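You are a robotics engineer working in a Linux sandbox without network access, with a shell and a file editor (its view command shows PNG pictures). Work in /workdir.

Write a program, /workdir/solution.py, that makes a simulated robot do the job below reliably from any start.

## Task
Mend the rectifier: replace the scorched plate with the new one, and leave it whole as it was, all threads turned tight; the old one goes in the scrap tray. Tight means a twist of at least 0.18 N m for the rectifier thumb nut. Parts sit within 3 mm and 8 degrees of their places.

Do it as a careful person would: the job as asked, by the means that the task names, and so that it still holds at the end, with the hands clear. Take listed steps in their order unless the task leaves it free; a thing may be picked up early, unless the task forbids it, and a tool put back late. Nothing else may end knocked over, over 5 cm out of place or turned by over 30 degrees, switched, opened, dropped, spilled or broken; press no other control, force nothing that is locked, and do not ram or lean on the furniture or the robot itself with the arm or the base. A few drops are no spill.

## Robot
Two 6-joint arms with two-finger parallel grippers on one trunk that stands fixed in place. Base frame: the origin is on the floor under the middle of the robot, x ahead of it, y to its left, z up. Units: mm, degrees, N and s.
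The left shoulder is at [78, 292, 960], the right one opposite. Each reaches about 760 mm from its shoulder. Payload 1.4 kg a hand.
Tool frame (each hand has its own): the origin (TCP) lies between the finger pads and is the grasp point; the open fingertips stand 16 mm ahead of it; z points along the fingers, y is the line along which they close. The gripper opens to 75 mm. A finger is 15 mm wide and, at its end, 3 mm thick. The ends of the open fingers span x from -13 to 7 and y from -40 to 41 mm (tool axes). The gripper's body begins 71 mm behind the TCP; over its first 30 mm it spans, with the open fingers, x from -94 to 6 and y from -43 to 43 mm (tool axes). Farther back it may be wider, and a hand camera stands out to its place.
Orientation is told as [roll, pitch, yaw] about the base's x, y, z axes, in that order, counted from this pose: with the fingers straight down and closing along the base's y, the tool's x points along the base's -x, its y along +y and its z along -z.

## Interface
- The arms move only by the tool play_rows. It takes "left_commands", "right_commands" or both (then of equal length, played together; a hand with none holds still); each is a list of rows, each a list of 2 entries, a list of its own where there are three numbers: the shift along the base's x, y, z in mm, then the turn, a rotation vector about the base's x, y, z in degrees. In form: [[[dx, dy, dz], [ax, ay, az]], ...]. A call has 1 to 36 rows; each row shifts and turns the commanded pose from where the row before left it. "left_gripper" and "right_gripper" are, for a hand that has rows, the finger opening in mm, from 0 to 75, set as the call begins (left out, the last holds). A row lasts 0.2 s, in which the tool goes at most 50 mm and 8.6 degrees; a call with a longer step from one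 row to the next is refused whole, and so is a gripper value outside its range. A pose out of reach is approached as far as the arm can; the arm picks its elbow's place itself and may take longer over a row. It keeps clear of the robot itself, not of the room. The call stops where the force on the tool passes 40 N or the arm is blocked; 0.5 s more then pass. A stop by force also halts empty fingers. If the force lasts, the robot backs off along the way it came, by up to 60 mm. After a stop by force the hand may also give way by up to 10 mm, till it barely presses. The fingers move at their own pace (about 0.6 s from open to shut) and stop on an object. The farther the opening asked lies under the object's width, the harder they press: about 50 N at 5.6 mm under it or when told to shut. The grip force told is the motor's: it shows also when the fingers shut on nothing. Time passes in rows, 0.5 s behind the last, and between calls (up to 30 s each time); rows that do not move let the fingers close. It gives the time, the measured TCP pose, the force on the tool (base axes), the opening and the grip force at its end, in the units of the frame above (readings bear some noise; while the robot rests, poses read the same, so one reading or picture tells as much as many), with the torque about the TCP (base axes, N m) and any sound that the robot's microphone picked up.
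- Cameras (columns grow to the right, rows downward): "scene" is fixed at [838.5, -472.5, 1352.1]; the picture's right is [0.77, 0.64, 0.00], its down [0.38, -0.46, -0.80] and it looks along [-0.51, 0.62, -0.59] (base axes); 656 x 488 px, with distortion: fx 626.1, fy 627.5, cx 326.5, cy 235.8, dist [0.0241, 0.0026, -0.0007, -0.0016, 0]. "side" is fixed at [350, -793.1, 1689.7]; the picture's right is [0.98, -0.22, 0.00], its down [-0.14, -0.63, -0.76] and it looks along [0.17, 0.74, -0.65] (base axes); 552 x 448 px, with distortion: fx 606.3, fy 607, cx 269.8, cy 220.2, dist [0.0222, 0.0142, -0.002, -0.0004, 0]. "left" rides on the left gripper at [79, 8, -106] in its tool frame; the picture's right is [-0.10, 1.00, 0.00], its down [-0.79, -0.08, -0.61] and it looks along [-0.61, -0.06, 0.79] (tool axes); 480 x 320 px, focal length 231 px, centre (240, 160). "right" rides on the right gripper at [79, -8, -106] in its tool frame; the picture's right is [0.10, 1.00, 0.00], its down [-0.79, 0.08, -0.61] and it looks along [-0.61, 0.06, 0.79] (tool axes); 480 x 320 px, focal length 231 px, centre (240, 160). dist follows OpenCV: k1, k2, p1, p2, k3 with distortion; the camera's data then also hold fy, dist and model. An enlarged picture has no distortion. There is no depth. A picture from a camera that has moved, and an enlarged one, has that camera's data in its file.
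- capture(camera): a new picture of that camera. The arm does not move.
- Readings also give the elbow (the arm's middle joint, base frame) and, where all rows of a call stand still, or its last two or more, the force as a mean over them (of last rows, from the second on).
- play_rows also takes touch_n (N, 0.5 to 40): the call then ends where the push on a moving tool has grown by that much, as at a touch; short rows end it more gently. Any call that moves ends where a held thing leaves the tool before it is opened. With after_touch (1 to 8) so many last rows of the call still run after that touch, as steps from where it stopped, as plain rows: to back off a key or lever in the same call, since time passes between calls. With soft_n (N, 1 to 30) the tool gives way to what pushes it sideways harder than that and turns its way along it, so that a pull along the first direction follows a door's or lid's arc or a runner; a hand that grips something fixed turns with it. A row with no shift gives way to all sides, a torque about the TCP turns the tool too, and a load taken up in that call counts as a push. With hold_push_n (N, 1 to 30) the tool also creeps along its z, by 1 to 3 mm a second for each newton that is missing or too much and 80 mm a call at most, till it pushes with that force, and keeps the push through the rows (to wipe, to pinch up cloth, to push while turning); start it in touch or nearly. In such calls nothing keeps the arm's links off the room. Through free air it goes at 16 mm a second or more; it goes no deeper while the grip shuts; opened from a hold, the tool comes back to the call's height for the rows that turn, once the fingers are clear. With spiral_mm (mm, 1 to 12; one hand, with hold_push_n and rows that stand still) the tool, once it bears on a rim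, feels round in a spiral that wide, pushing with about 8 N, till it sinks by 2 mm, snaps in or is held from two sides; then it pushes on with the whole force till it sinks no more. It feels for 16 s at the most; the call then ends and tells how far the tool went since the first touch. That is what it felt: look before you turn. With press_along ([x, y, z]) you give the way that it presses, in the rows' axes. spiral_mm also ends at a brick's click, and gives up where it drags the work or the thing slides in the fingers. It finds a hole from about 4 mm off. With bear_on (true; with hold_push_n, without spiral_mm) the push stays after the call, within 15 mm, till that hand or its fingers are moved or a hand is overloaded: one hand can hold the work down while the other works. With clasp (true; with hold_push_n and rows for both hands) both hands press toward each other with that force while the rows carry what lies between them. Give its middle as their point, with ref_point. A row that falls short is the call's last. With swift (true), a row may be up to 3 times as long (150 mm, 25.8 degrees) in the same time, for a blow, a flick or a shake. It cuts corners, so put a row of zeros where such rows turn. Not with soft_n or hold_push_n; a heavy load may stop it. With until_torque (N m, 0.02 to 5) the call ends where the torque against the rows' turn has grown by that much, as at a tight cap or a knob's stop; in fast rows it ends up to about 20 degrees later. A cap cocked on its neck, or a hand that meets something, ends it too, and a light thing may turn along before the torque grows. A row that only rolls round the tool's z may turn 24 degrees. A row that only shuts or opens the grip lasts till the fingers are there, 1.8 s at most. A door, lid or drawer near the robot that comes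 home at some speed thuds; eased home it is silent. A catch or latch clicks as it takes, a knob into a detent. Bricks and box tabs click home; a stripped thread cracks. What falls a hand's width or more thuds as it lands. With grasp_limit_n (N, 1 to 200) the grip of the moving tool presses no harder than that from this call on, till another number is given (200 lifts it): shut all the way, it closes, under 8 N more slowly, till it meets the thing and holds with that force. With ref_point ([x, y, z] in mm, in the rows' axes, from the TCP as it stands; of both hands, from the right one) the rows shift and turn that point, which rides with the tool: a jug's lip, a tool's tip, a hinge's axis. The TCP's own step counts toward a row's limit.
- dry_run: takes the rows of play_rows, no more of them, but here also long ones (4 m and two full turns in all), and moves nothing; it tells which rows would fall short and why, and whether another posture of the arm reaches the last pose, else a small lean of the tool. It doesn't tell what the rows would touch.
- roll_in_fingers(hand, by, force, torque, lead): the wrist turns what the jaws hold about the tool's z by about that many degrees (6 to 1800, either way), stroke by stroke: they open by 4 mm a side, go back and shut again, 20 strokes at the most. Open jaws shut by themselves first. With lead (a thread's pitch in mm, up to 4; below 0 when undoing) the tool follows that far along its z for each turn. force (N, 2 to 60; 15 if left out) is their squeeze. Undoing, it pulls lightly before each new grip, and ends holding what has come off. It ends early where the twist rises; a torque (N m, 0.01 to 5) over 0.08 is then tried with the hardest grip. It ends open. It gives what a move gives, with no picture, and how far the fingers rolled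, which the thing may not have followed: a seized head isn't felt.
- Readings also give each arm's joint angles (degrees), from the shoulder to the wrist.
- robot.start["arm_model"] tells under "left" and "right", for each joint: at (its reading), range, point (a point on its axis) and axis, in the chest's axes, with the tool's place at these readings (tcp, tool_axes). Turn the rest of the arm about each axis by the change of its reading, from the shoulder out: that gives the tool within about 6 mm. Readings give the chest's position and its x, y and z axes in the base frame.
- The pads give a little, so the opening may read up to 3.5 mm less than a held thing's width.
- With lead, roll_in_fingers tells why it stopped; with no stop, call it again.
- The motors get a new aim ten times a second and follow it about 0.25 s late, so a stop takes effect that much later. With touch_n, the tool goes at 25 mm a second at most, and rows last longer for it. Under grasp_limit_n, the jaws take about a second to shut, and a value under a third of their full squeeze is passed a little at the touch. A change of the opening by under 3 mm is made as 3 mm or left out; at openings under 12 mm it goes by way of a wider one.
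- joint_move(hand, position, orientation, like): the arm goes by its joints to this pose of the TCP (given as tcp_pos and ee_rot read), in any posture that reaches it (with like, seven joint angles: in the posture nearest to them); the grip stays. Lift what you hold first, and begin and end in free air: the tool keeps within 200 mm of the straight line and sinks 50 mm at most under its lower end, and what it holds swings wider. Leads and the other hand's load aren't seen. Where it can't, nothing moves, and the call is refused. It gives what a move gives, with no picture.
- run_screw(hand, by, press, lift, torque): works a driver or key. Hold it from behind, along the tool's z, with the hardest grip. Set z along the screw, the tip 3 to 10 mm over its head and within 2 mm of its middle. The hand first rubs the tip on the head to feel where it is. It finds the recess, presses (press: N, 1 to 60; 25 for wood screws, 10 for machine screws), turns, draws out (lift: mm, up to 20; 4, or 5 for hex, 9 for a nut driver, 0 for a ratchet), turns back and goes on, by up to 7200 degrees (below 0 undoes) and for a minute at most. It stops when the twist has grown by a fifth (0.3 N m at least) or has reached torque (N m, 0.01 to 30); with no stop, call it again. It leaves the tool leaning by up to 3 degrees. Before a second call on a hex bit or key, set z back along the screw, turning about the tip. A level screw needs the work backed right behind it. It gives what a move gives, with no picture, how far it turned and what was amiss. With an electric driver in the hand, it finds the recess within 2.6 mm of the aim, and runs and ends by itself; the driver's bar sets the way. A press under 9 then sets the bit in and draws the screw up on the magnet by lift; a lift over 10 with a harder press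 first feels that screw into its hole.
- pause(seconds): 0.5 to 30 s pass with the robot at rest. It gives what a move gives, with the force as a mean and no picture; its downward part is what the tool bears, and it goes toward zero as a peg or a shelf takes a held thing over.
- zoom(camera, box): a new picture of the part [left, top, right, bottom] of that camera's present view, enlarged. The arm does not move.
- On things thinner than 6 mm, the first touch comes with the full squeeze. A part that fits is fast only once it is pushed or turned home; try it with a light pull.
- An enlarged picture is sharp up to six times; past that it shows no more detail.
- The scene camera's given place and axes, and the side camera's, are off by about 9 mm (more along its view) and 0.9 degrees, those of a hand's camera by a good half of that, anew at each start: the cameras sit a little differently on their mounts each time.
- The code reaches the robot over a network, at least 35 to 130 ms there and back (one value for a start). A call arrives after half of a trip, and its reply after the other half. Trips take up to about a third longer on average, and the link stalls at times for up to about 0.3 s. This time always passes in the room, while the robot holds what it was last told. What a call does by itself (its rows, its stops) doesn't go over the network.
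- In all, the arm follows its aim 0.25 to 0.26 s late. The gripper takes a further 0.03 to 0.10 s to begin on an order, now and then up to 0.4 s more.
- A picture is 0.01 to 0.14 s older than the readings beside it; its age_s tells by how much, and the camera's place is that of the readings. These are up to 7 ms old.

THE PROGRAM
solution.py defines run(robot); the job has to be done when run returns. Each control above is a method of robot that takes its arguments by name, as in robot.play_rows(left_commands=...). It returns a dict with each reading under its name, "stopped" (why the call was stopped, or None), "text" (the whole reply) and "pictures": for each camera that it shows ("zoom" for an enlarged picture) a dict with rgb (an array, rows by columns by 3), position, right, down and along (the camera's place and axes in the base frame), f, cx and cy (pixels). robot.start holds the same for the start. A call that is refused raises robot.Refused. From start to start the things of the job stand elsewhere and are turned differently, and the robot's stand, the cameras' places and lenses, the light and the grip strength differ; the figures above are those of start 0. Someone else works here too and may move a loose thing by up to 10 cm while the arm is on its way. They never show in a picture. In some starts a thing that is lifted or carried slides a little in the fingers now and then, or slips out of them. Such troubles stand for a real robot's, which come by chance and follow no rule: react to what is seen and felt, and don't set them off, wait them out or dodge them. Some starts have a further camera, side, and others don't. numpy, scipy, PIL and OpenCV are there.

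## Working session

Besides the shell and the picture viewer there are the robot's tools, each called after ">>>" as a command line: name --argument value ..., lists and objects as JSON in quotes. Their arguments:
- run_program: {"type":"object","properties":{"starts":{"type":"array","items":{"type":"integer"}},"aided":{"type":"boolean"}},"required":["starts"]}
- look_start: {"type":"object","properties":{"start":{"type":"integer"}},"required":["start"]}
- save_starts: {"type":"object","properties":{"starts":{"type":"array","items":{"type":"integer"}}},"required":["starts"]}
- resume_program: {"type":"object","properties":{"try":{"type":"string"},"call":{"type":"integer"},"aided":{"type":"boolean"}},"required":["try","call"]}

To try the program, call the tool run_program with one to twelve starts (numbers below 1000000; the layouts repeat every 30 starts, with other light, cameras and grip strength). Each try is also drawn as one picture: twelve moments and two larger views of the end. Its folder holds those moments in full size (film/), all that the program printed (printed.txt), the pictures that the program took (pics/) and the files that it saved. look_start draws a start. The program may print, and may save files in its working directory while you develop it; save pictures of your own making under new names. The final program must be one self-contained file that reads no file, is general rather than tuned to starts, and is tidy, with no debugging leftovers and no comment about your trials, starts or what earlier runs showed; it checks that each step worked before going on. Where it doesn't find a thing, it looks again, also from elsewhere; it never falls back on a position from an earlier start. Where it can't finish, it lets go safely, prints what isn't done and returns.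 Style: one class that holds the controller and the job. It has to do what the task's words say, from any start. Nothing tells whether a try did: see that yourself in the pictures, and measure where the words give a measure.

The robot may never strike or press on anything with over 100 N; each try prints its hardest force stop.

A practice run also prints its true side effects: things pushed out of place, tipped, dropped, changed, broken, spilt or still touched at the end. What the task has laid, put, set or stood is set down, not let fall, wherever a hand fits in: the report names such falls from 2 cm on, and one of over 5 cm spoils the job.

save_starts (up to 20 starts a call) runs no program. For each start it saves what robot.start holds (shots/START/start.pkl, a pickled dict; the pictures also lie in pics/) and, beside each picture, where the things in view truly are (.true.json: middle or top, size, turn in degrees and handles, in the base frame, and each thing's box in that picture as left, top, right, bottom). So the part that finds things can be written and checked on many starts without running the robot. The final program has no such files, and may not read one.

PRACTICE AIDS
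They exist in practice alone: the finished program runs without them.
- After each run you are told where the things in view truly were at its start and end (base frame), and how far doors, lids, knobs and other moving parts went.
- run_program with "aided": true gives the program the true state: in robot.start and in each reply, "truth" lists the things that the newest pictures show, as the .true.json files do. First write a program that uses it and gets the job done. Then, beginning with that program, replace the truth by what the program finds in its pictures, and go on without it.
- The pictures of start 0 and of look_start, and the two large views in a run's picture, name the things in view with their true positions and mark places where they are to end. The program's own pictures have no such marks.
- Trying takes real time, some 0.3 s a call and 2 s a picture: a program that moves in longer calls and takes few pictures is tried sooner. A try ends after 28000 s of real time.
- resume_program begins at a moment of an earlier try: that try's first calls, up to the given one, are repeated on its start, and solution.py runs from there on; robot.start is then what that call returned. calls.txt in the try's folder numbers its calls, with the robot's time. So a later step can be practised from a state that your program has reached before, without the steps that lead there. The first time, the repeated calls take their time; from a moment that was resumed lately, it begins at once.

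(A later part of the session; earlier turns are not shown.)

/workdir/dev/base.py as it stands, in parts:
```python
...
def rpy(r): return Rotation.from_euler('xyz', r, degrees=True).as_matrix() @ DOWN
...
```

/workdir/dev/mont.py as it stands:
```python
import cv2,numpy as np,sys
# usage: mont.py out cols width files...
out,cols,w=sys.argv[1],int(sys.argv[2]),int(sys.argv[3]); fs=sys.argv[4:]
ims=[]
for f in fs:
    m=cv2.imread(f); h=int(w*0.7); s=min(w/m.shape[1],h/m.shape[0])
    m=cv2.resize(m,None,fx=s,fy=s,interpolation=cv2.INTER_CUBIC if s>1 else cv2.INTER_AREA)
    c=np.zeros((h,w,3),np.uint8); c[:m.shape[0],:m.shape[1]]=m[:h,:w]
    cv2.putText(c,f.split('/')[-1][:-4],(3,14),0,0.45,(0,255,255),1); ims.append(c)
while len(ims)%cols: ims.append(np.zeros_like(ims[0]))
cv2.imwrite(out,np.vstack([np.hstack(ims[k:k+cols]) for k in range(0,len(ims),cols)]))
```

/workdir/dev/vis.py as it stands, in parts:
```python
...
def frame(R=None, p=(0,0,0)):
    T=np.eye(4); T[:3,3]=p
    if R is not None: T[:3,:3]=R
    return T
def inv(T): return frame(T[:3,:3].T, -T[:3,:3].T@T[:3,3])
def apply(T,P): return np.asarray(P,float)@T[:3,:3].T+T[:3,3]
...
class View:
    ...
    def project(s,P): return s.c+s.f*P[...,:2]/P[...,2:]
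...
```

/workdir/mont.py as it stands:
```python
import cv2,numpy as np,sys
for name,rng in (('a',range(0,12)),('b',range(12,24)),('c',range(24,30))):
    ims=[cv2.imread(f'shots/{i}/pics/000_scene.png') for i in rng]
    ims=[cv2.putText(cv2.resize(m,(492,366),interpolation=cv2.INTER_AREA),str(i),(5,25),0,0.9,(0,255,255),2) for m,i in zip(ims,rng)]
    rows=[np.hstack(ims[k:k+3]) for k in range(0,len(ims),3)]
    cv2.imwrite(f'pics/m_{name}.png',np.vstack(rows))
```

>>> run_program --starts '[0,3,9,12]' --aided true

```text
start 0: the program ran to its end; ended at 17 s after 15 calls; force stops 0; side effects: none; picture: runs/009_start0/film.png
truly, at the start (base frame, mm): black lug middle [538.0, 129.0, 776.0], turned -45.0 degrees; rectifier plate middle [548.0, 138.0, 784.0], turned -45.0 degrees; rectifier plate middle [548.0, 138.0, 800.0], turned -45.0 degrees; new plate middle [438.0, 241.0, 760.0], turned -45.0 degrees; rectifier plate middle [548.0, 138.0, 832.0], turned -45.0 degrees; red lug middle [538.0, 129.0, 840.0], turned -45.0 degrees; stack insulator middle [548.0, 138.0, 848.0], turned -45.0 degrees; pressure ring middle [548.0, 138.0, 856.0], turned -45.0 degrees; rectifier thumb nut middle [548.0, 138.0, 867.0], turned -45.0 degrees; scorched plate middle [548.0, 138.0, 816.0], turned -45.0 degrees; scrap top [621.0, -15.0, 744.0], turned -44.0 degrees; plate rest middle [438.0, 241.0, 751.0], turned -45.0 degrees; vacuum tube middle [477.0, 386.0, 785.0], turned -45.0 degrees; vacuum tube middle [513.0, 350.0, 787.0], turned -45.0 degrees; vacuum tube middle [548.0, 315.0, 789.0], turned -45.0 degrees; rectifier block middle [548.0, 138.0, 809.0], turned -45.0 degrees
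truly, at the end (base frame, mm): black lug middle [538.0, 129.0, 776.0], turned -45.0 degrees; rectifier plate middle [548.0, 138.0, 784.0], turned -45.0 degrees; rectifier plate middle [548.0, 138.0, 800.0], turned -45.0 degrees; new plate middle [438.0, 241.0, 760.0], turned -45.0 degrees; rectifier plate middle [548.0, 138.0, 832.0], turned -45.0 degrees; red lug middle [538.0, 129.0, 840.0], turned -45.0 degrees; stack insulator middle [548.0, 138.0, 848.0], turned -45.0 degrees; pressure ring middle [548.0, 138.0, 856.0], turned -45.0 degrees; rectifier thumb nut middle [548.0, 138.0, 867.0], turned -45.0 degrees; scorched plate middle [548.0, 138.0, 816.0], turned -45.0 degrees; scrap top [621.0, -15.0, 744.0], turned -44.0 degrees; plate rest middle [438.0, 241.0, 751.0], turned -45.0 degrees; rectifier block middle [548.0, 138.0, 809.0], turned -45.0 degrees; vacuum tube middle [548.0, 315.0, 789.0], turned -45.0 degrees; vacuum tube middle [583.0, 280.0, 785.0], turned -45.0 degrees; vacuum tube middle [513.0, 350.0, 787.0], turned -45.0 degrees
/workdir/runs/009_start0 True
[23. 29. 62. 87. 91. -7.] 62.1496617972363
[ 32.  58.  20.  87.  92. -13.] 155.55047945844194

start 3: the program ran to its end; ended at 18 s after 15 calls; force stops 0; side effects: none; picture: runs/009_start3/film.png
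truly, at the start (base frame, mm): black lug middle [468.0, 199.0, 776.0], turned -45.0 degrees; rectifier plate middle [477.0, 209.0, 784.0], turned -45.0 degrees; plate spacer middle [477.0, 209.0, 792.0], turned -45.0 degrees; rectifier plate middle [477.0, 209.0, 800.0], turned -45.0 degrees; plate spacer middle [477.0, 209.0, 808.0], turned -45.0 degrees; new plate middle [368.0, 311.0, 760.0], turned -45.0 degrees; plate spacer middle [477.0, 209.0, 824.0], turned -45.0 degrees; rectifier plate middle [477.0, 209.0, 832.0], turned -45.0 degrees; red lug middle [468.0, 199.0, 840.0], turned -45.0 degrees; stack insulator middle [477.0, 209.0, 848.0], turned -45.0 degrees; pressure ring middle [477.0, 209.0, 856.0], turned -45.0 degrees; rectifier thumb nut middle [477.0, 209.0, 867.0], turned -45.0 degrees; scorched plate middle [477.0, 209.0, 816.0], turned -45.0 degrees; scrap top [555.0, 105.0, 744.0], turned -51.0 degrees; plate rest middle [368.0, 311.0, 751.0], turned -45.0 degrees; vacuum tube middle [442.0, 421.0, 787.0], turned -45.0 degrees
truly, at the end (base frame, mm): black lug middle [468.0, 199.0, 776.0], turned -45.0 degrees; rectifier plate middle [477.0, 209.0, 784.0], turned -45.0 degrees; plate spacer middle [477.0, 209.0, 792.0], turned -45.0 degrees; rectifier plate middle [477.0, 209.0, 800.0], turned -45.0 degrees; plate spacer middle [477.0, 209.0, 808.0], turned -45.0 degrees; new plate middle [368.0, 311.0, 760.0], turned -45.0 degrees; plate spacer middle [477.0, 209.0, 824.0], turned -45.0 degrees; rectifier plate middle [477.0, 209.0, 832.0], turned -45.0 degrees; red lug middle [468.0, 199.0, 840.0], turned -45.0 degrees; stack insulator middle [477.0, 209.0, 848.0], turned -45.0 degrees; pressure ring middle [477.0, 209.0, 856.0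], turned -45.0 degrees; rectifier thumb nut middle [477.0, 209.0, 867.0], turned -45.0 degrees; scorched plate middle [477.0, 209.0, 816.0], turned -45.0 degrees; scrap top [555.0, 105.0, 744.0], turned -51.0 degrees; plate rest middle [368.0, 311.0, 751.0], turned -45.0 degrees; rectifier block middle [477.0, 209.0, 809.0], turned -45.0 degrees
/workdir/runs/009_start3 True
[23. 29. 62. 87. 91. -7.] 62.75409373684729
[ 32.  58.  20.  87.  92. -13.] 155.49989621545313

start 9: the program ran to its end; ended at 18 s after 15 calls; force stops 0; side effects: none; picture: runs/009_start9/film.png
truly, at the start (base frame, mm): black lug middle [503.0, 164.0, 776.0], turned -45.0 degrees; rectifier plate middle [513.0, 173.0, 784.0], turned -45.0 degrees; rectifier plate middle [513.0, 173.0, 800.0], turned -45.0 degrees; new plate middle [403.0, 276.0, 760.0], turned -45.0 degrees; plate spacer middle [513.0, 173.0, 824.0], turned -45.0 degrees; rectifier plate middle [513.0, 173.0, 832.0], turned -45.0 degrees; red lug middle [503.0, 164.0, 840.0], turned -45.0 degrees; stack insulator middle [513.0, 173.0, 848.0], turned -45.0 degrees; pressure ring middle [513.0, 173.0, 856.0], turned -45.0 degrees; rectifier thumb nut middle [513.0, 173.0, 867.0], turned -45.0 degrees; scorched plate middle [513.0, 173.0, 816.0], turned -45.0 degrees; scrap top [458.0, 66.0, 744.0], turned -43.0 degrees; plate rest middle [403.0, 276.0, 751.0], turned -45.0 degrees; vacuum tube middle [477.0, 386.0, 787.0], turned -45.0 degrees; vacuum tube middle [442.0, 421.0, 785.0], turned -45.0 degrees; vacuum tube middle [513.0, 350.0, 789.0], turned -45.0 degrees
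truly, at the end (base frame, mm): black lug middle [503.0, 164.0, 776.0], turned -45.0 degrees; rectifier plate middle [513.0, 173.0, 784.0], turned -45.0 degrees; plate spacer middle [513.0, 173.0, 792.0], turned -45.0 degrees; rectifier plate middle [513.0, 173.0, 800.0], turned -45.0 degrees; plate spacer middle [513.0, 173.0, 808.0], turned -45.0 degrees; new plate middle [403.0, 276.0, 760.0], turned -45.0 degrees; plate spacer middle [513.0, 173.0, 824.0], turned -45.0 degrees; rectifier plate middle [513.0, 173.0, 832.0], turned -45.0 degrees; red lug middle [503.0, 164.0, 840.0], turned -45.0 degrees; stack insulator middle [513.0, 173.0, 848.0], turned -45.0 degrees; pressure ring middle [513.0, 173.0, 856.0], turned -45.0 degrees; rectifier thumb nut middle [513.0, 173.0, 867.0], turned -45.0 degrees; scorched plate middle [513.0, 173.0, 816.0], turned -45.0 degrees; scrap top [458.0, 66.0, 744.0], turned -43.0 degrees; plate rest middle [403.0, 276.0, 751.0], turned -45.0 degrees; scrap tray middle [458.0, 66.0, 751.0], turned -43.0 degrees
truly, parts that move: winder spindle turns from 0 (shut) to 360 (open) degrees: 0 at the start, 0 to 0 on the way, 0 at the end
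/workdir/runs/009_start9 True
[23. 29. 62. 87. 91. -7.] 62.62835345997605
[ 32.  58.  20.  87.  92. -13.] 155.5665340854038

start 12: the program ran to its end; ended at 16 s after 15 calls; force stops 0; side effects: none; picture: runs/009_start12/film.png
truly, at the start (base frame, mm): black lug middle [503.0, 22.0, 776.0], turned -45.0 degrees; rectifier plate middle [513.0, 32.0, 784.0], turned -45.0 degrees; plate spacer middle [513.0, 32.0, 792.0], turned -45.0 degrees; rectifier plate middle [513.0, 32.0, 800.0], turned -45.0 degrees; plate spacer middle [513.0, 32.0, 808.0], turned -45.0 degrees; new plate middle [403.0, 135.0, 760.0], turned -45.0 degrees; plate spacer middle [513.0, 32.0, 824.0], turned -45.0 degrees; rectifier plate middle [513.0, 32.0, 832.0], turned -45.0 degrees; red lug middle [503.0, 22.0, 840.0], turned -45.0 degrees; stack insulator middle [513.0, 32.0, 848.0], turned -45.0 degrees; pressure ring middle [513.0, 32.0, 856.0], turned -45.0 degrees; rectifier thumb nut middle [513.0, 32.0, 867.0], turned -45.0 degrees; scorched plate middle [513.0, 32.0, 816.0], turned -45.0 degrees; scrap top [569.0, -115.0, 744.0], turned -11.0 degrees; plate rest middle [403.0, 135.0, 751.0], turned -45.0 degrees; vacuum tube middle [442.0, 279.0, 785.0], turned -45.0 degrees
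truly, at the end (base frame, mm): black lug middle [503.0, 22.0, 776.0], turned -45.0 degrees; rectifier plate middle [513.0, 32.0, 784.0], turned -45.0 degrees; plate spacer middle [513.0, 32.0, 792.0], turned -45.0 degrees; rectifier plate middle [513.0, 32.0, 800.0], turned -45.0 degrees; plate spacer middle [513.0, 32.0, 808.0], turned -45.0 degrees; new plate middle [403.0, 135.0, 760.0], turned -45.0 degrees; plate spacer middle [513.0, 32.0, 824.0], turned -45.0 degrees; rectifier plate middle [513.0, 32.0, 832.0], turned -45.0 degrees; red lug middle [503.0, 22.0, 840.0], turned -45.0 degrees; stack insulator middle [513.0, 32.0, 848.0], turned -45.0 degrees; pressure ring middle [513.0, 32.0, 856.0], turned -45.0 degrees; rectifier thumb nut middle [513.0, 32.0, 867.0], turned -45.0 degrees; scorched plate middle [513.0, 32.0, 816.0], turned -45.0 degrees; scrap top [569.0, -115.0, 744.0], turned -11.0 degrees; plate rest middle [403.0, 135.0, 751.0], turned -45.0 degrees; rectifier block middle [513.0, 32.0, 809.0], turned -45.0 degrees
/workdir/runs/009_start12 True
[23. 29. 62. 87. 91. -7.] 62.70852339203567
[ 32.  58.  20.  87.  92. -13.] 155.41959464452694
```

```bash
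cd /workdir; ls runs/009_start3/pics | grep png | tr '\n' ' '; python3 dev/mont.py pics/a.png 3 480 runs/009_start{3,12}/pics/{002_zoom,008_zoom,011_zoom}.png runs/009_start{0,9}/pics/{011_zoom,013_zoom,015_zoom}.png; python3 -c "
import pickle,numpy as np
s,log=pickle.load(open('runs/009_start3/log.pkl','rb'))
print(s['arm_model']['left']['range']); print([ (t,r.get('left_finger_gap')) for t,q,r in log])"
```

```text
000_left.png 000_right.png 000_scene.png 000_side.png 002_zoom.png 003_zoom.png 005_zoom.png 006_zoom.png 009_zoom.png 012_zoom.png 015_zoom.png 017_zoom.png [[-148.0, 173.0], [-88.0, 118.0], [0.0, 0.0], [2.0, 175.0], [-88.0, 88.0], [2.0, 178.0], [-118.0, 118.0]]
[('go', 75.0), ('over', None), ('over2', None), ('go', 75.0), ('over', None), ('over2', None), ('go', 75.0), ('table', None), ('go', 75.0), ('gap', 75.0), ('tips', None), ('gap', 45.0), ('tips', None), ('gap', 15.0), ('tips', None)][ WARN:0@0.041] global loadsave.cpp:275 findDecoder imread_('runs/009_start3/pics/008_zoom.png'): can't open/read file: check file path/integrity
Traceback (most recent call last):
  File "/workdir/dev/mont.py", line 6, in <module>
    m=cv2.imread(f); h=int(w*0.7); s=min(w/m.shape[1],h/m.shape[0])
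                                           ^^^^^^^
AttributeError: 'NoneType' object has no attribute 'shape'
```

View /workdir/pics/a.png

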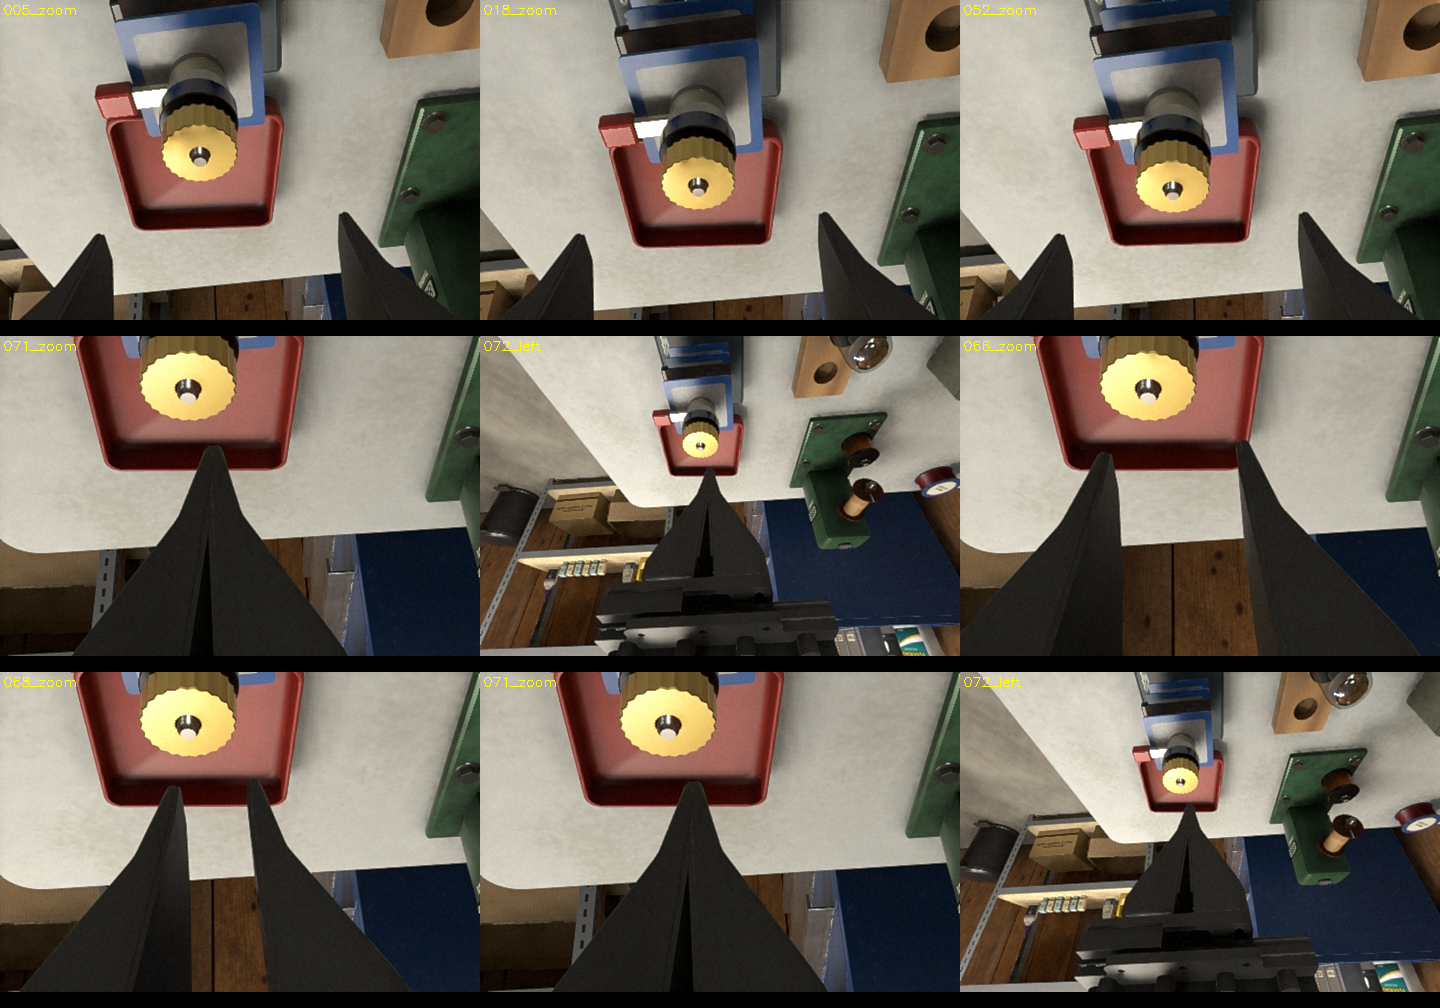

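```bash
cd /workdir; python3 dev/mont.py pics/a.png 3 480 runs/009_start{3,12}/pics/{002_zoom,009_zoom,012_zoom}.png runs/009_start9/pics/{002_zoom,015_zoom,017_zoom}.png
```

```text
[ WARN:0@0.058] global loadsave.cpp:275 findDecoder imread_('runs/009_start12/pics/012_zoom.png'): can't open/read file: check file path/integrity
Traceback (most recent call last):
  File "/workdir/dev/mont.py", line 6, in <module>
    m=cv2.imread(f); h=int(w*0.7); s=min(w/m.shape[1],h/m.shape[0])
                                           ^^^^^^^
AttributeError: 'NoneType' object has no attribute 'shape'
```

View /workdir/pics/a.png

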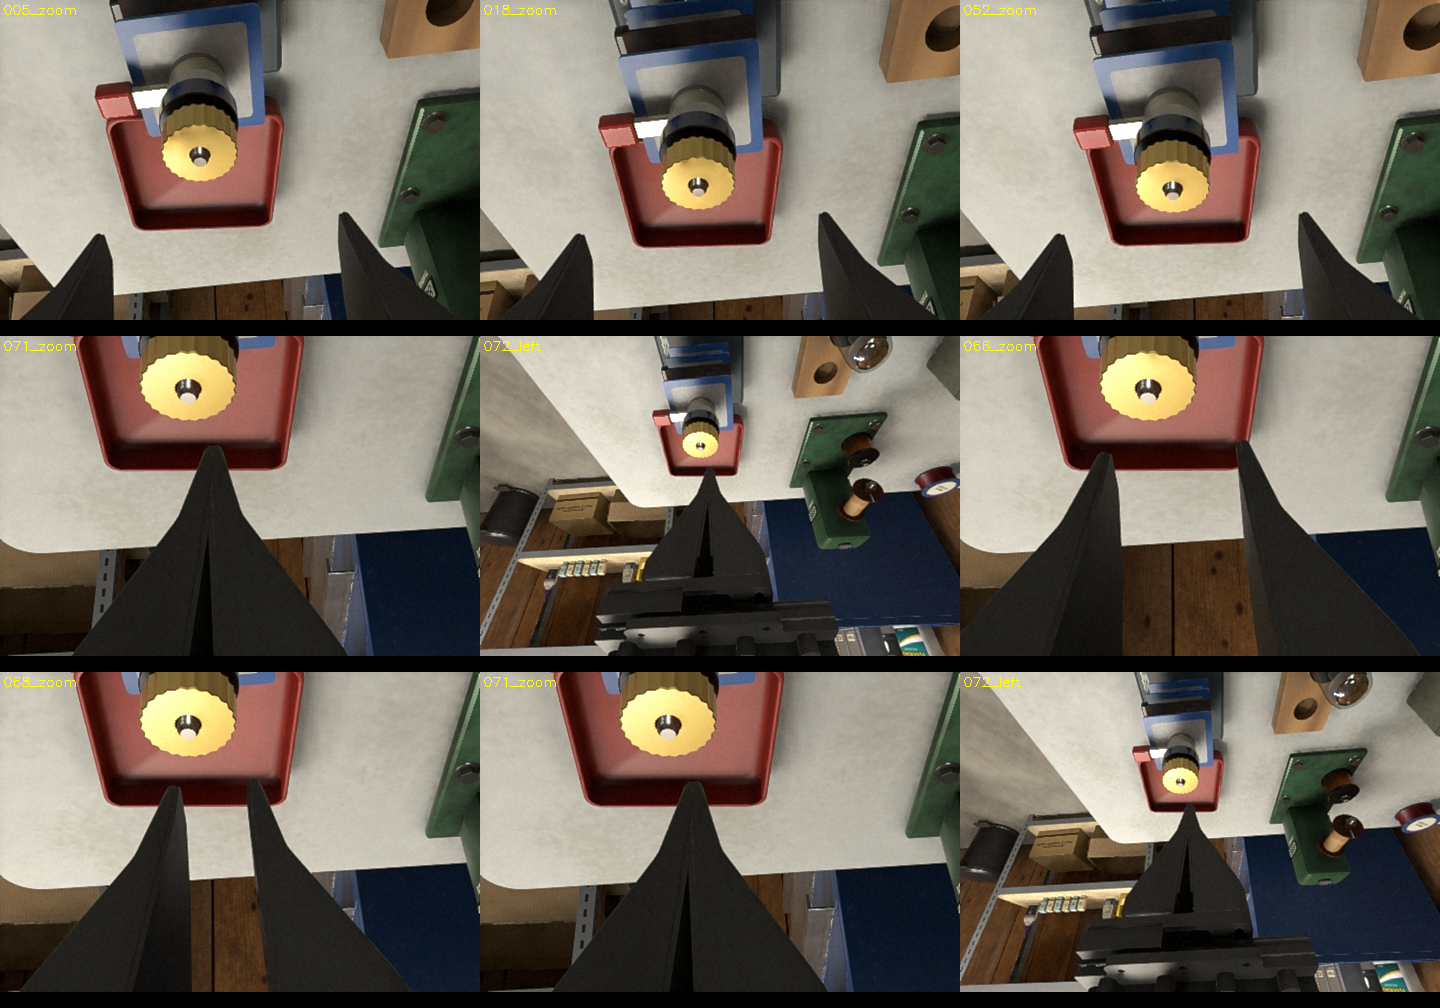

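```bash
cd /workdir; z(){ ls runs/$1/pics/*zoom.png | sed -n "$2"; }; rm pics/a.png; python3 dev/mont.py pics/a.png 3 480 $(z 009_start3 '1p;5p;6p') $(z 009_start12 '1p;5p;6p') $(z 009_start9 '1p;7p;8p') && echo ok
```

```text
ok
```

View /workdir/pics/a.png

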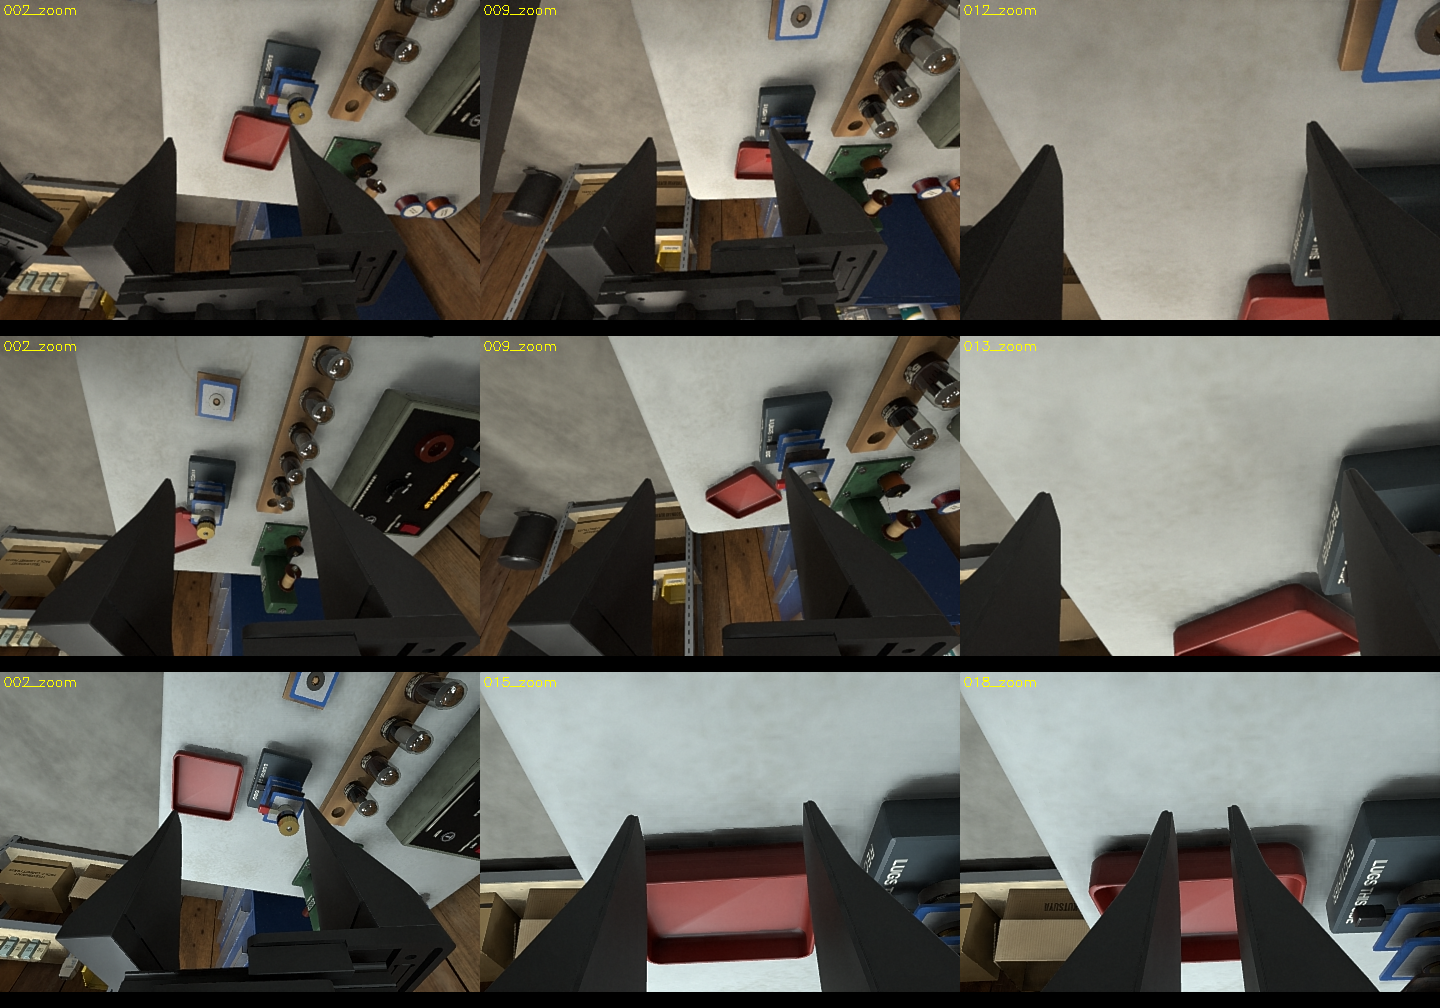

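```bash
cd /workdir; cat > dev/tips.py <<'E'
import sys,glob; sys.path.insert(0,'dev')
from vis import *
np.set_printoptions(precision=2,suppress=True,linewidth=200)
for i in range(0,30,3):
    s=pickle.load(open(f'shots/{i}/start.pkl','rb')); p=s['pictures']['left']
    M=inv(frame(rpy(s['left_ee_rot']),s['left_tcp_pos']))@View(p).told
    print(i,p['f'],p['cx'],p['cy'],p['rgb'].shape,M[:3,3],M[:3,2],[k for k in p if k in('dist','fy')])
def apex(v,guess,px):
    g=v.rgb.mean(2); g=cv2.GaussianBlur(g,(0,0),0.7)
    out=[]
    for u in guess:
        x0,y0=int(u[0]-14*px),int(u[1]-16*px); x0=max(x0,0); y0=max(y0,0)
        w=cv2.resize(g[y0:y0+int(30*px),x0:x0+int(28*px)],None,fx=4,fy=4,interpolation=cv2.INTER_LINEAR)
        lo,hi=np.percentile(w,3),np.median(w[:len(w)//3])
        n,lab,st,_=cv2.connectedComponentsWithStats((w<(lo+hi)/2).astype(np.uint8))
        k=1+st[1:,4].argmax(); Y,X=np.nonzero(lab==k); top=Y.min()
        m=Y<top+4*px*1.5
        out.append([x0+(X[m].mean()+.5)/4-.5,y0+top/4-.5])
    return np.array(out)
for run in sorted(glob.glob('runs/009_*')):
    s,log=pickle.load(open(run+'/log.pkl','rb'))
    for k,(t,q,r) in enumerate(log):
        if t!='tips': continue
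        rr=log[k-1][2]; gap=rr['left_finger_gap']; v=View(r['pictures']['zoom'])
        M=inv(frame(rpy(rr['left_ee_rot']),rr['left_tcp_pos']))@v.told
        T=apply(inv(M),[[5.7,-gap/2-1.2,15],[5.7,gap/2+1.2,15]]); guess=v.project(T)
        a=apex(v,guess,v.f/T[0,2])
        print(run[-7:],gap,round(v.f),a.ravel(),'sep',np.linalg.norm(a[0]-a[1]).round(2),'guess',guess.ravel(),T[:,2])
E
python3 dev/tips.py
```

```text
0 231.3 240.0 160.0 (320, 480, 3) [  79.12    9.2  -106.6 ] [-0.61 -0.06  0.79] []
3 231.3 240.0 160.0 (320, 480, 3) [  79.38    8.63 -106.32] [-0.61 -0.06  0.79] []
6 231.3 240.0 160.0 (320, 480, 3) [  79.9     6.57 -106.05] [-0.61 -0.06  0.79] []
9 231.3 240.0 160.0 (320, 480, 3) [  80.73    7.59 -106.37] [-0.61 -0.06  0.79] []
12 231.3 240.0 160.0 (320, 480, 3) [  79.32    9.35 -106.4 ] [-0.61 -0.06  0.79] []
15 231.3 240.0 160.0 (320, 480, 3) [  78.95    8.26 -106.19] [-0.61 -0.06  0.79] []
18 231.3 240.0 160.0 (320, 480, 3) [  78.86    7.08 -106.38] [-0.61 -0.06  0.79] []
21 231.3 240.0 160.0 (320, 480, 3) [  78.78    6.74 -106.26] [-0.61 -0.06  0.79] []
24 231.3 240.0 160.0 (320, 480, 3) [  81.25    6.89 -104.89] [-0.61 -0.06  0.79] []
27 231.3 240.0 160.0 (320, 480, 3) [  78.79    7.33 -106.46] [-0.61 -0.06  0.79] []
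_start0 75.0 500 [ 98.15 139.5  415.87  91.5 ] sep 321.32 guess [100.24 152.23 371.86 129.2 ] [144.05 139.46]
_start0 45.1 500 [148.81 135.5  316.91 122.  ] sep 168.64 guess [150.98 147.88 317.75 133.69] [143.07 140.25]
_start0 15.1 500 [200.22 131.5  263.71 126.25] sep 63.71 guess [202.05 144.19 263.31 138.95] [142.56 141.53]
start12 75.0 500 [ 83.13 155.5  414.22  94.75] sep 336.62 guess [ 98.77 152.04 370.16 129.48] [144.17 139.58]
start12 45.0 500 [140.4  151.   330.05 136.75] sep 190.19 guess [150.73 148.57 316.74 134.88] [143.43 140.64]
start12 15.0 500 [198.41 146.75 270.13 141.25] sep 71.93 guess [202.52 144.27 263.43 139.22] [142.61 141.58]
_start3 75.0 500 [ 87.41 144.25 352.72 120.5 ] sep 266.37 guess [100.6  152.25 372.05 129.65] [144.16 139.6 ]
_start3 45.0 500 [137.01 139.75 300.6  125.  ] sep 164.25 guess [152.4  146.7  318.76 132.84] [143.16 140.34]
_start3 15.0 500 [187.2  135.25 249.07 129.75] sep 62.11 guess [204.15 142.98 265.21 137.93] [142.27 141.23]
_start9 74.9 500 [ 97.91 146.75 423.4  111.25] sep 327.41 guess [107.58 150.59 379.07 128.19] [144.11 139.47]
_start9 44.9 500 [151.69 142.5  329.53 128.25] sep 178.41 guess [158.98 147.24 325.1  133.63] [143.2  140.37]
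_start9 14.8 500 [206.08 138.   273.44 132.75] sep 67.57 guess [211.02 142.85 271.43 137.87] [142.26 141.26]
```

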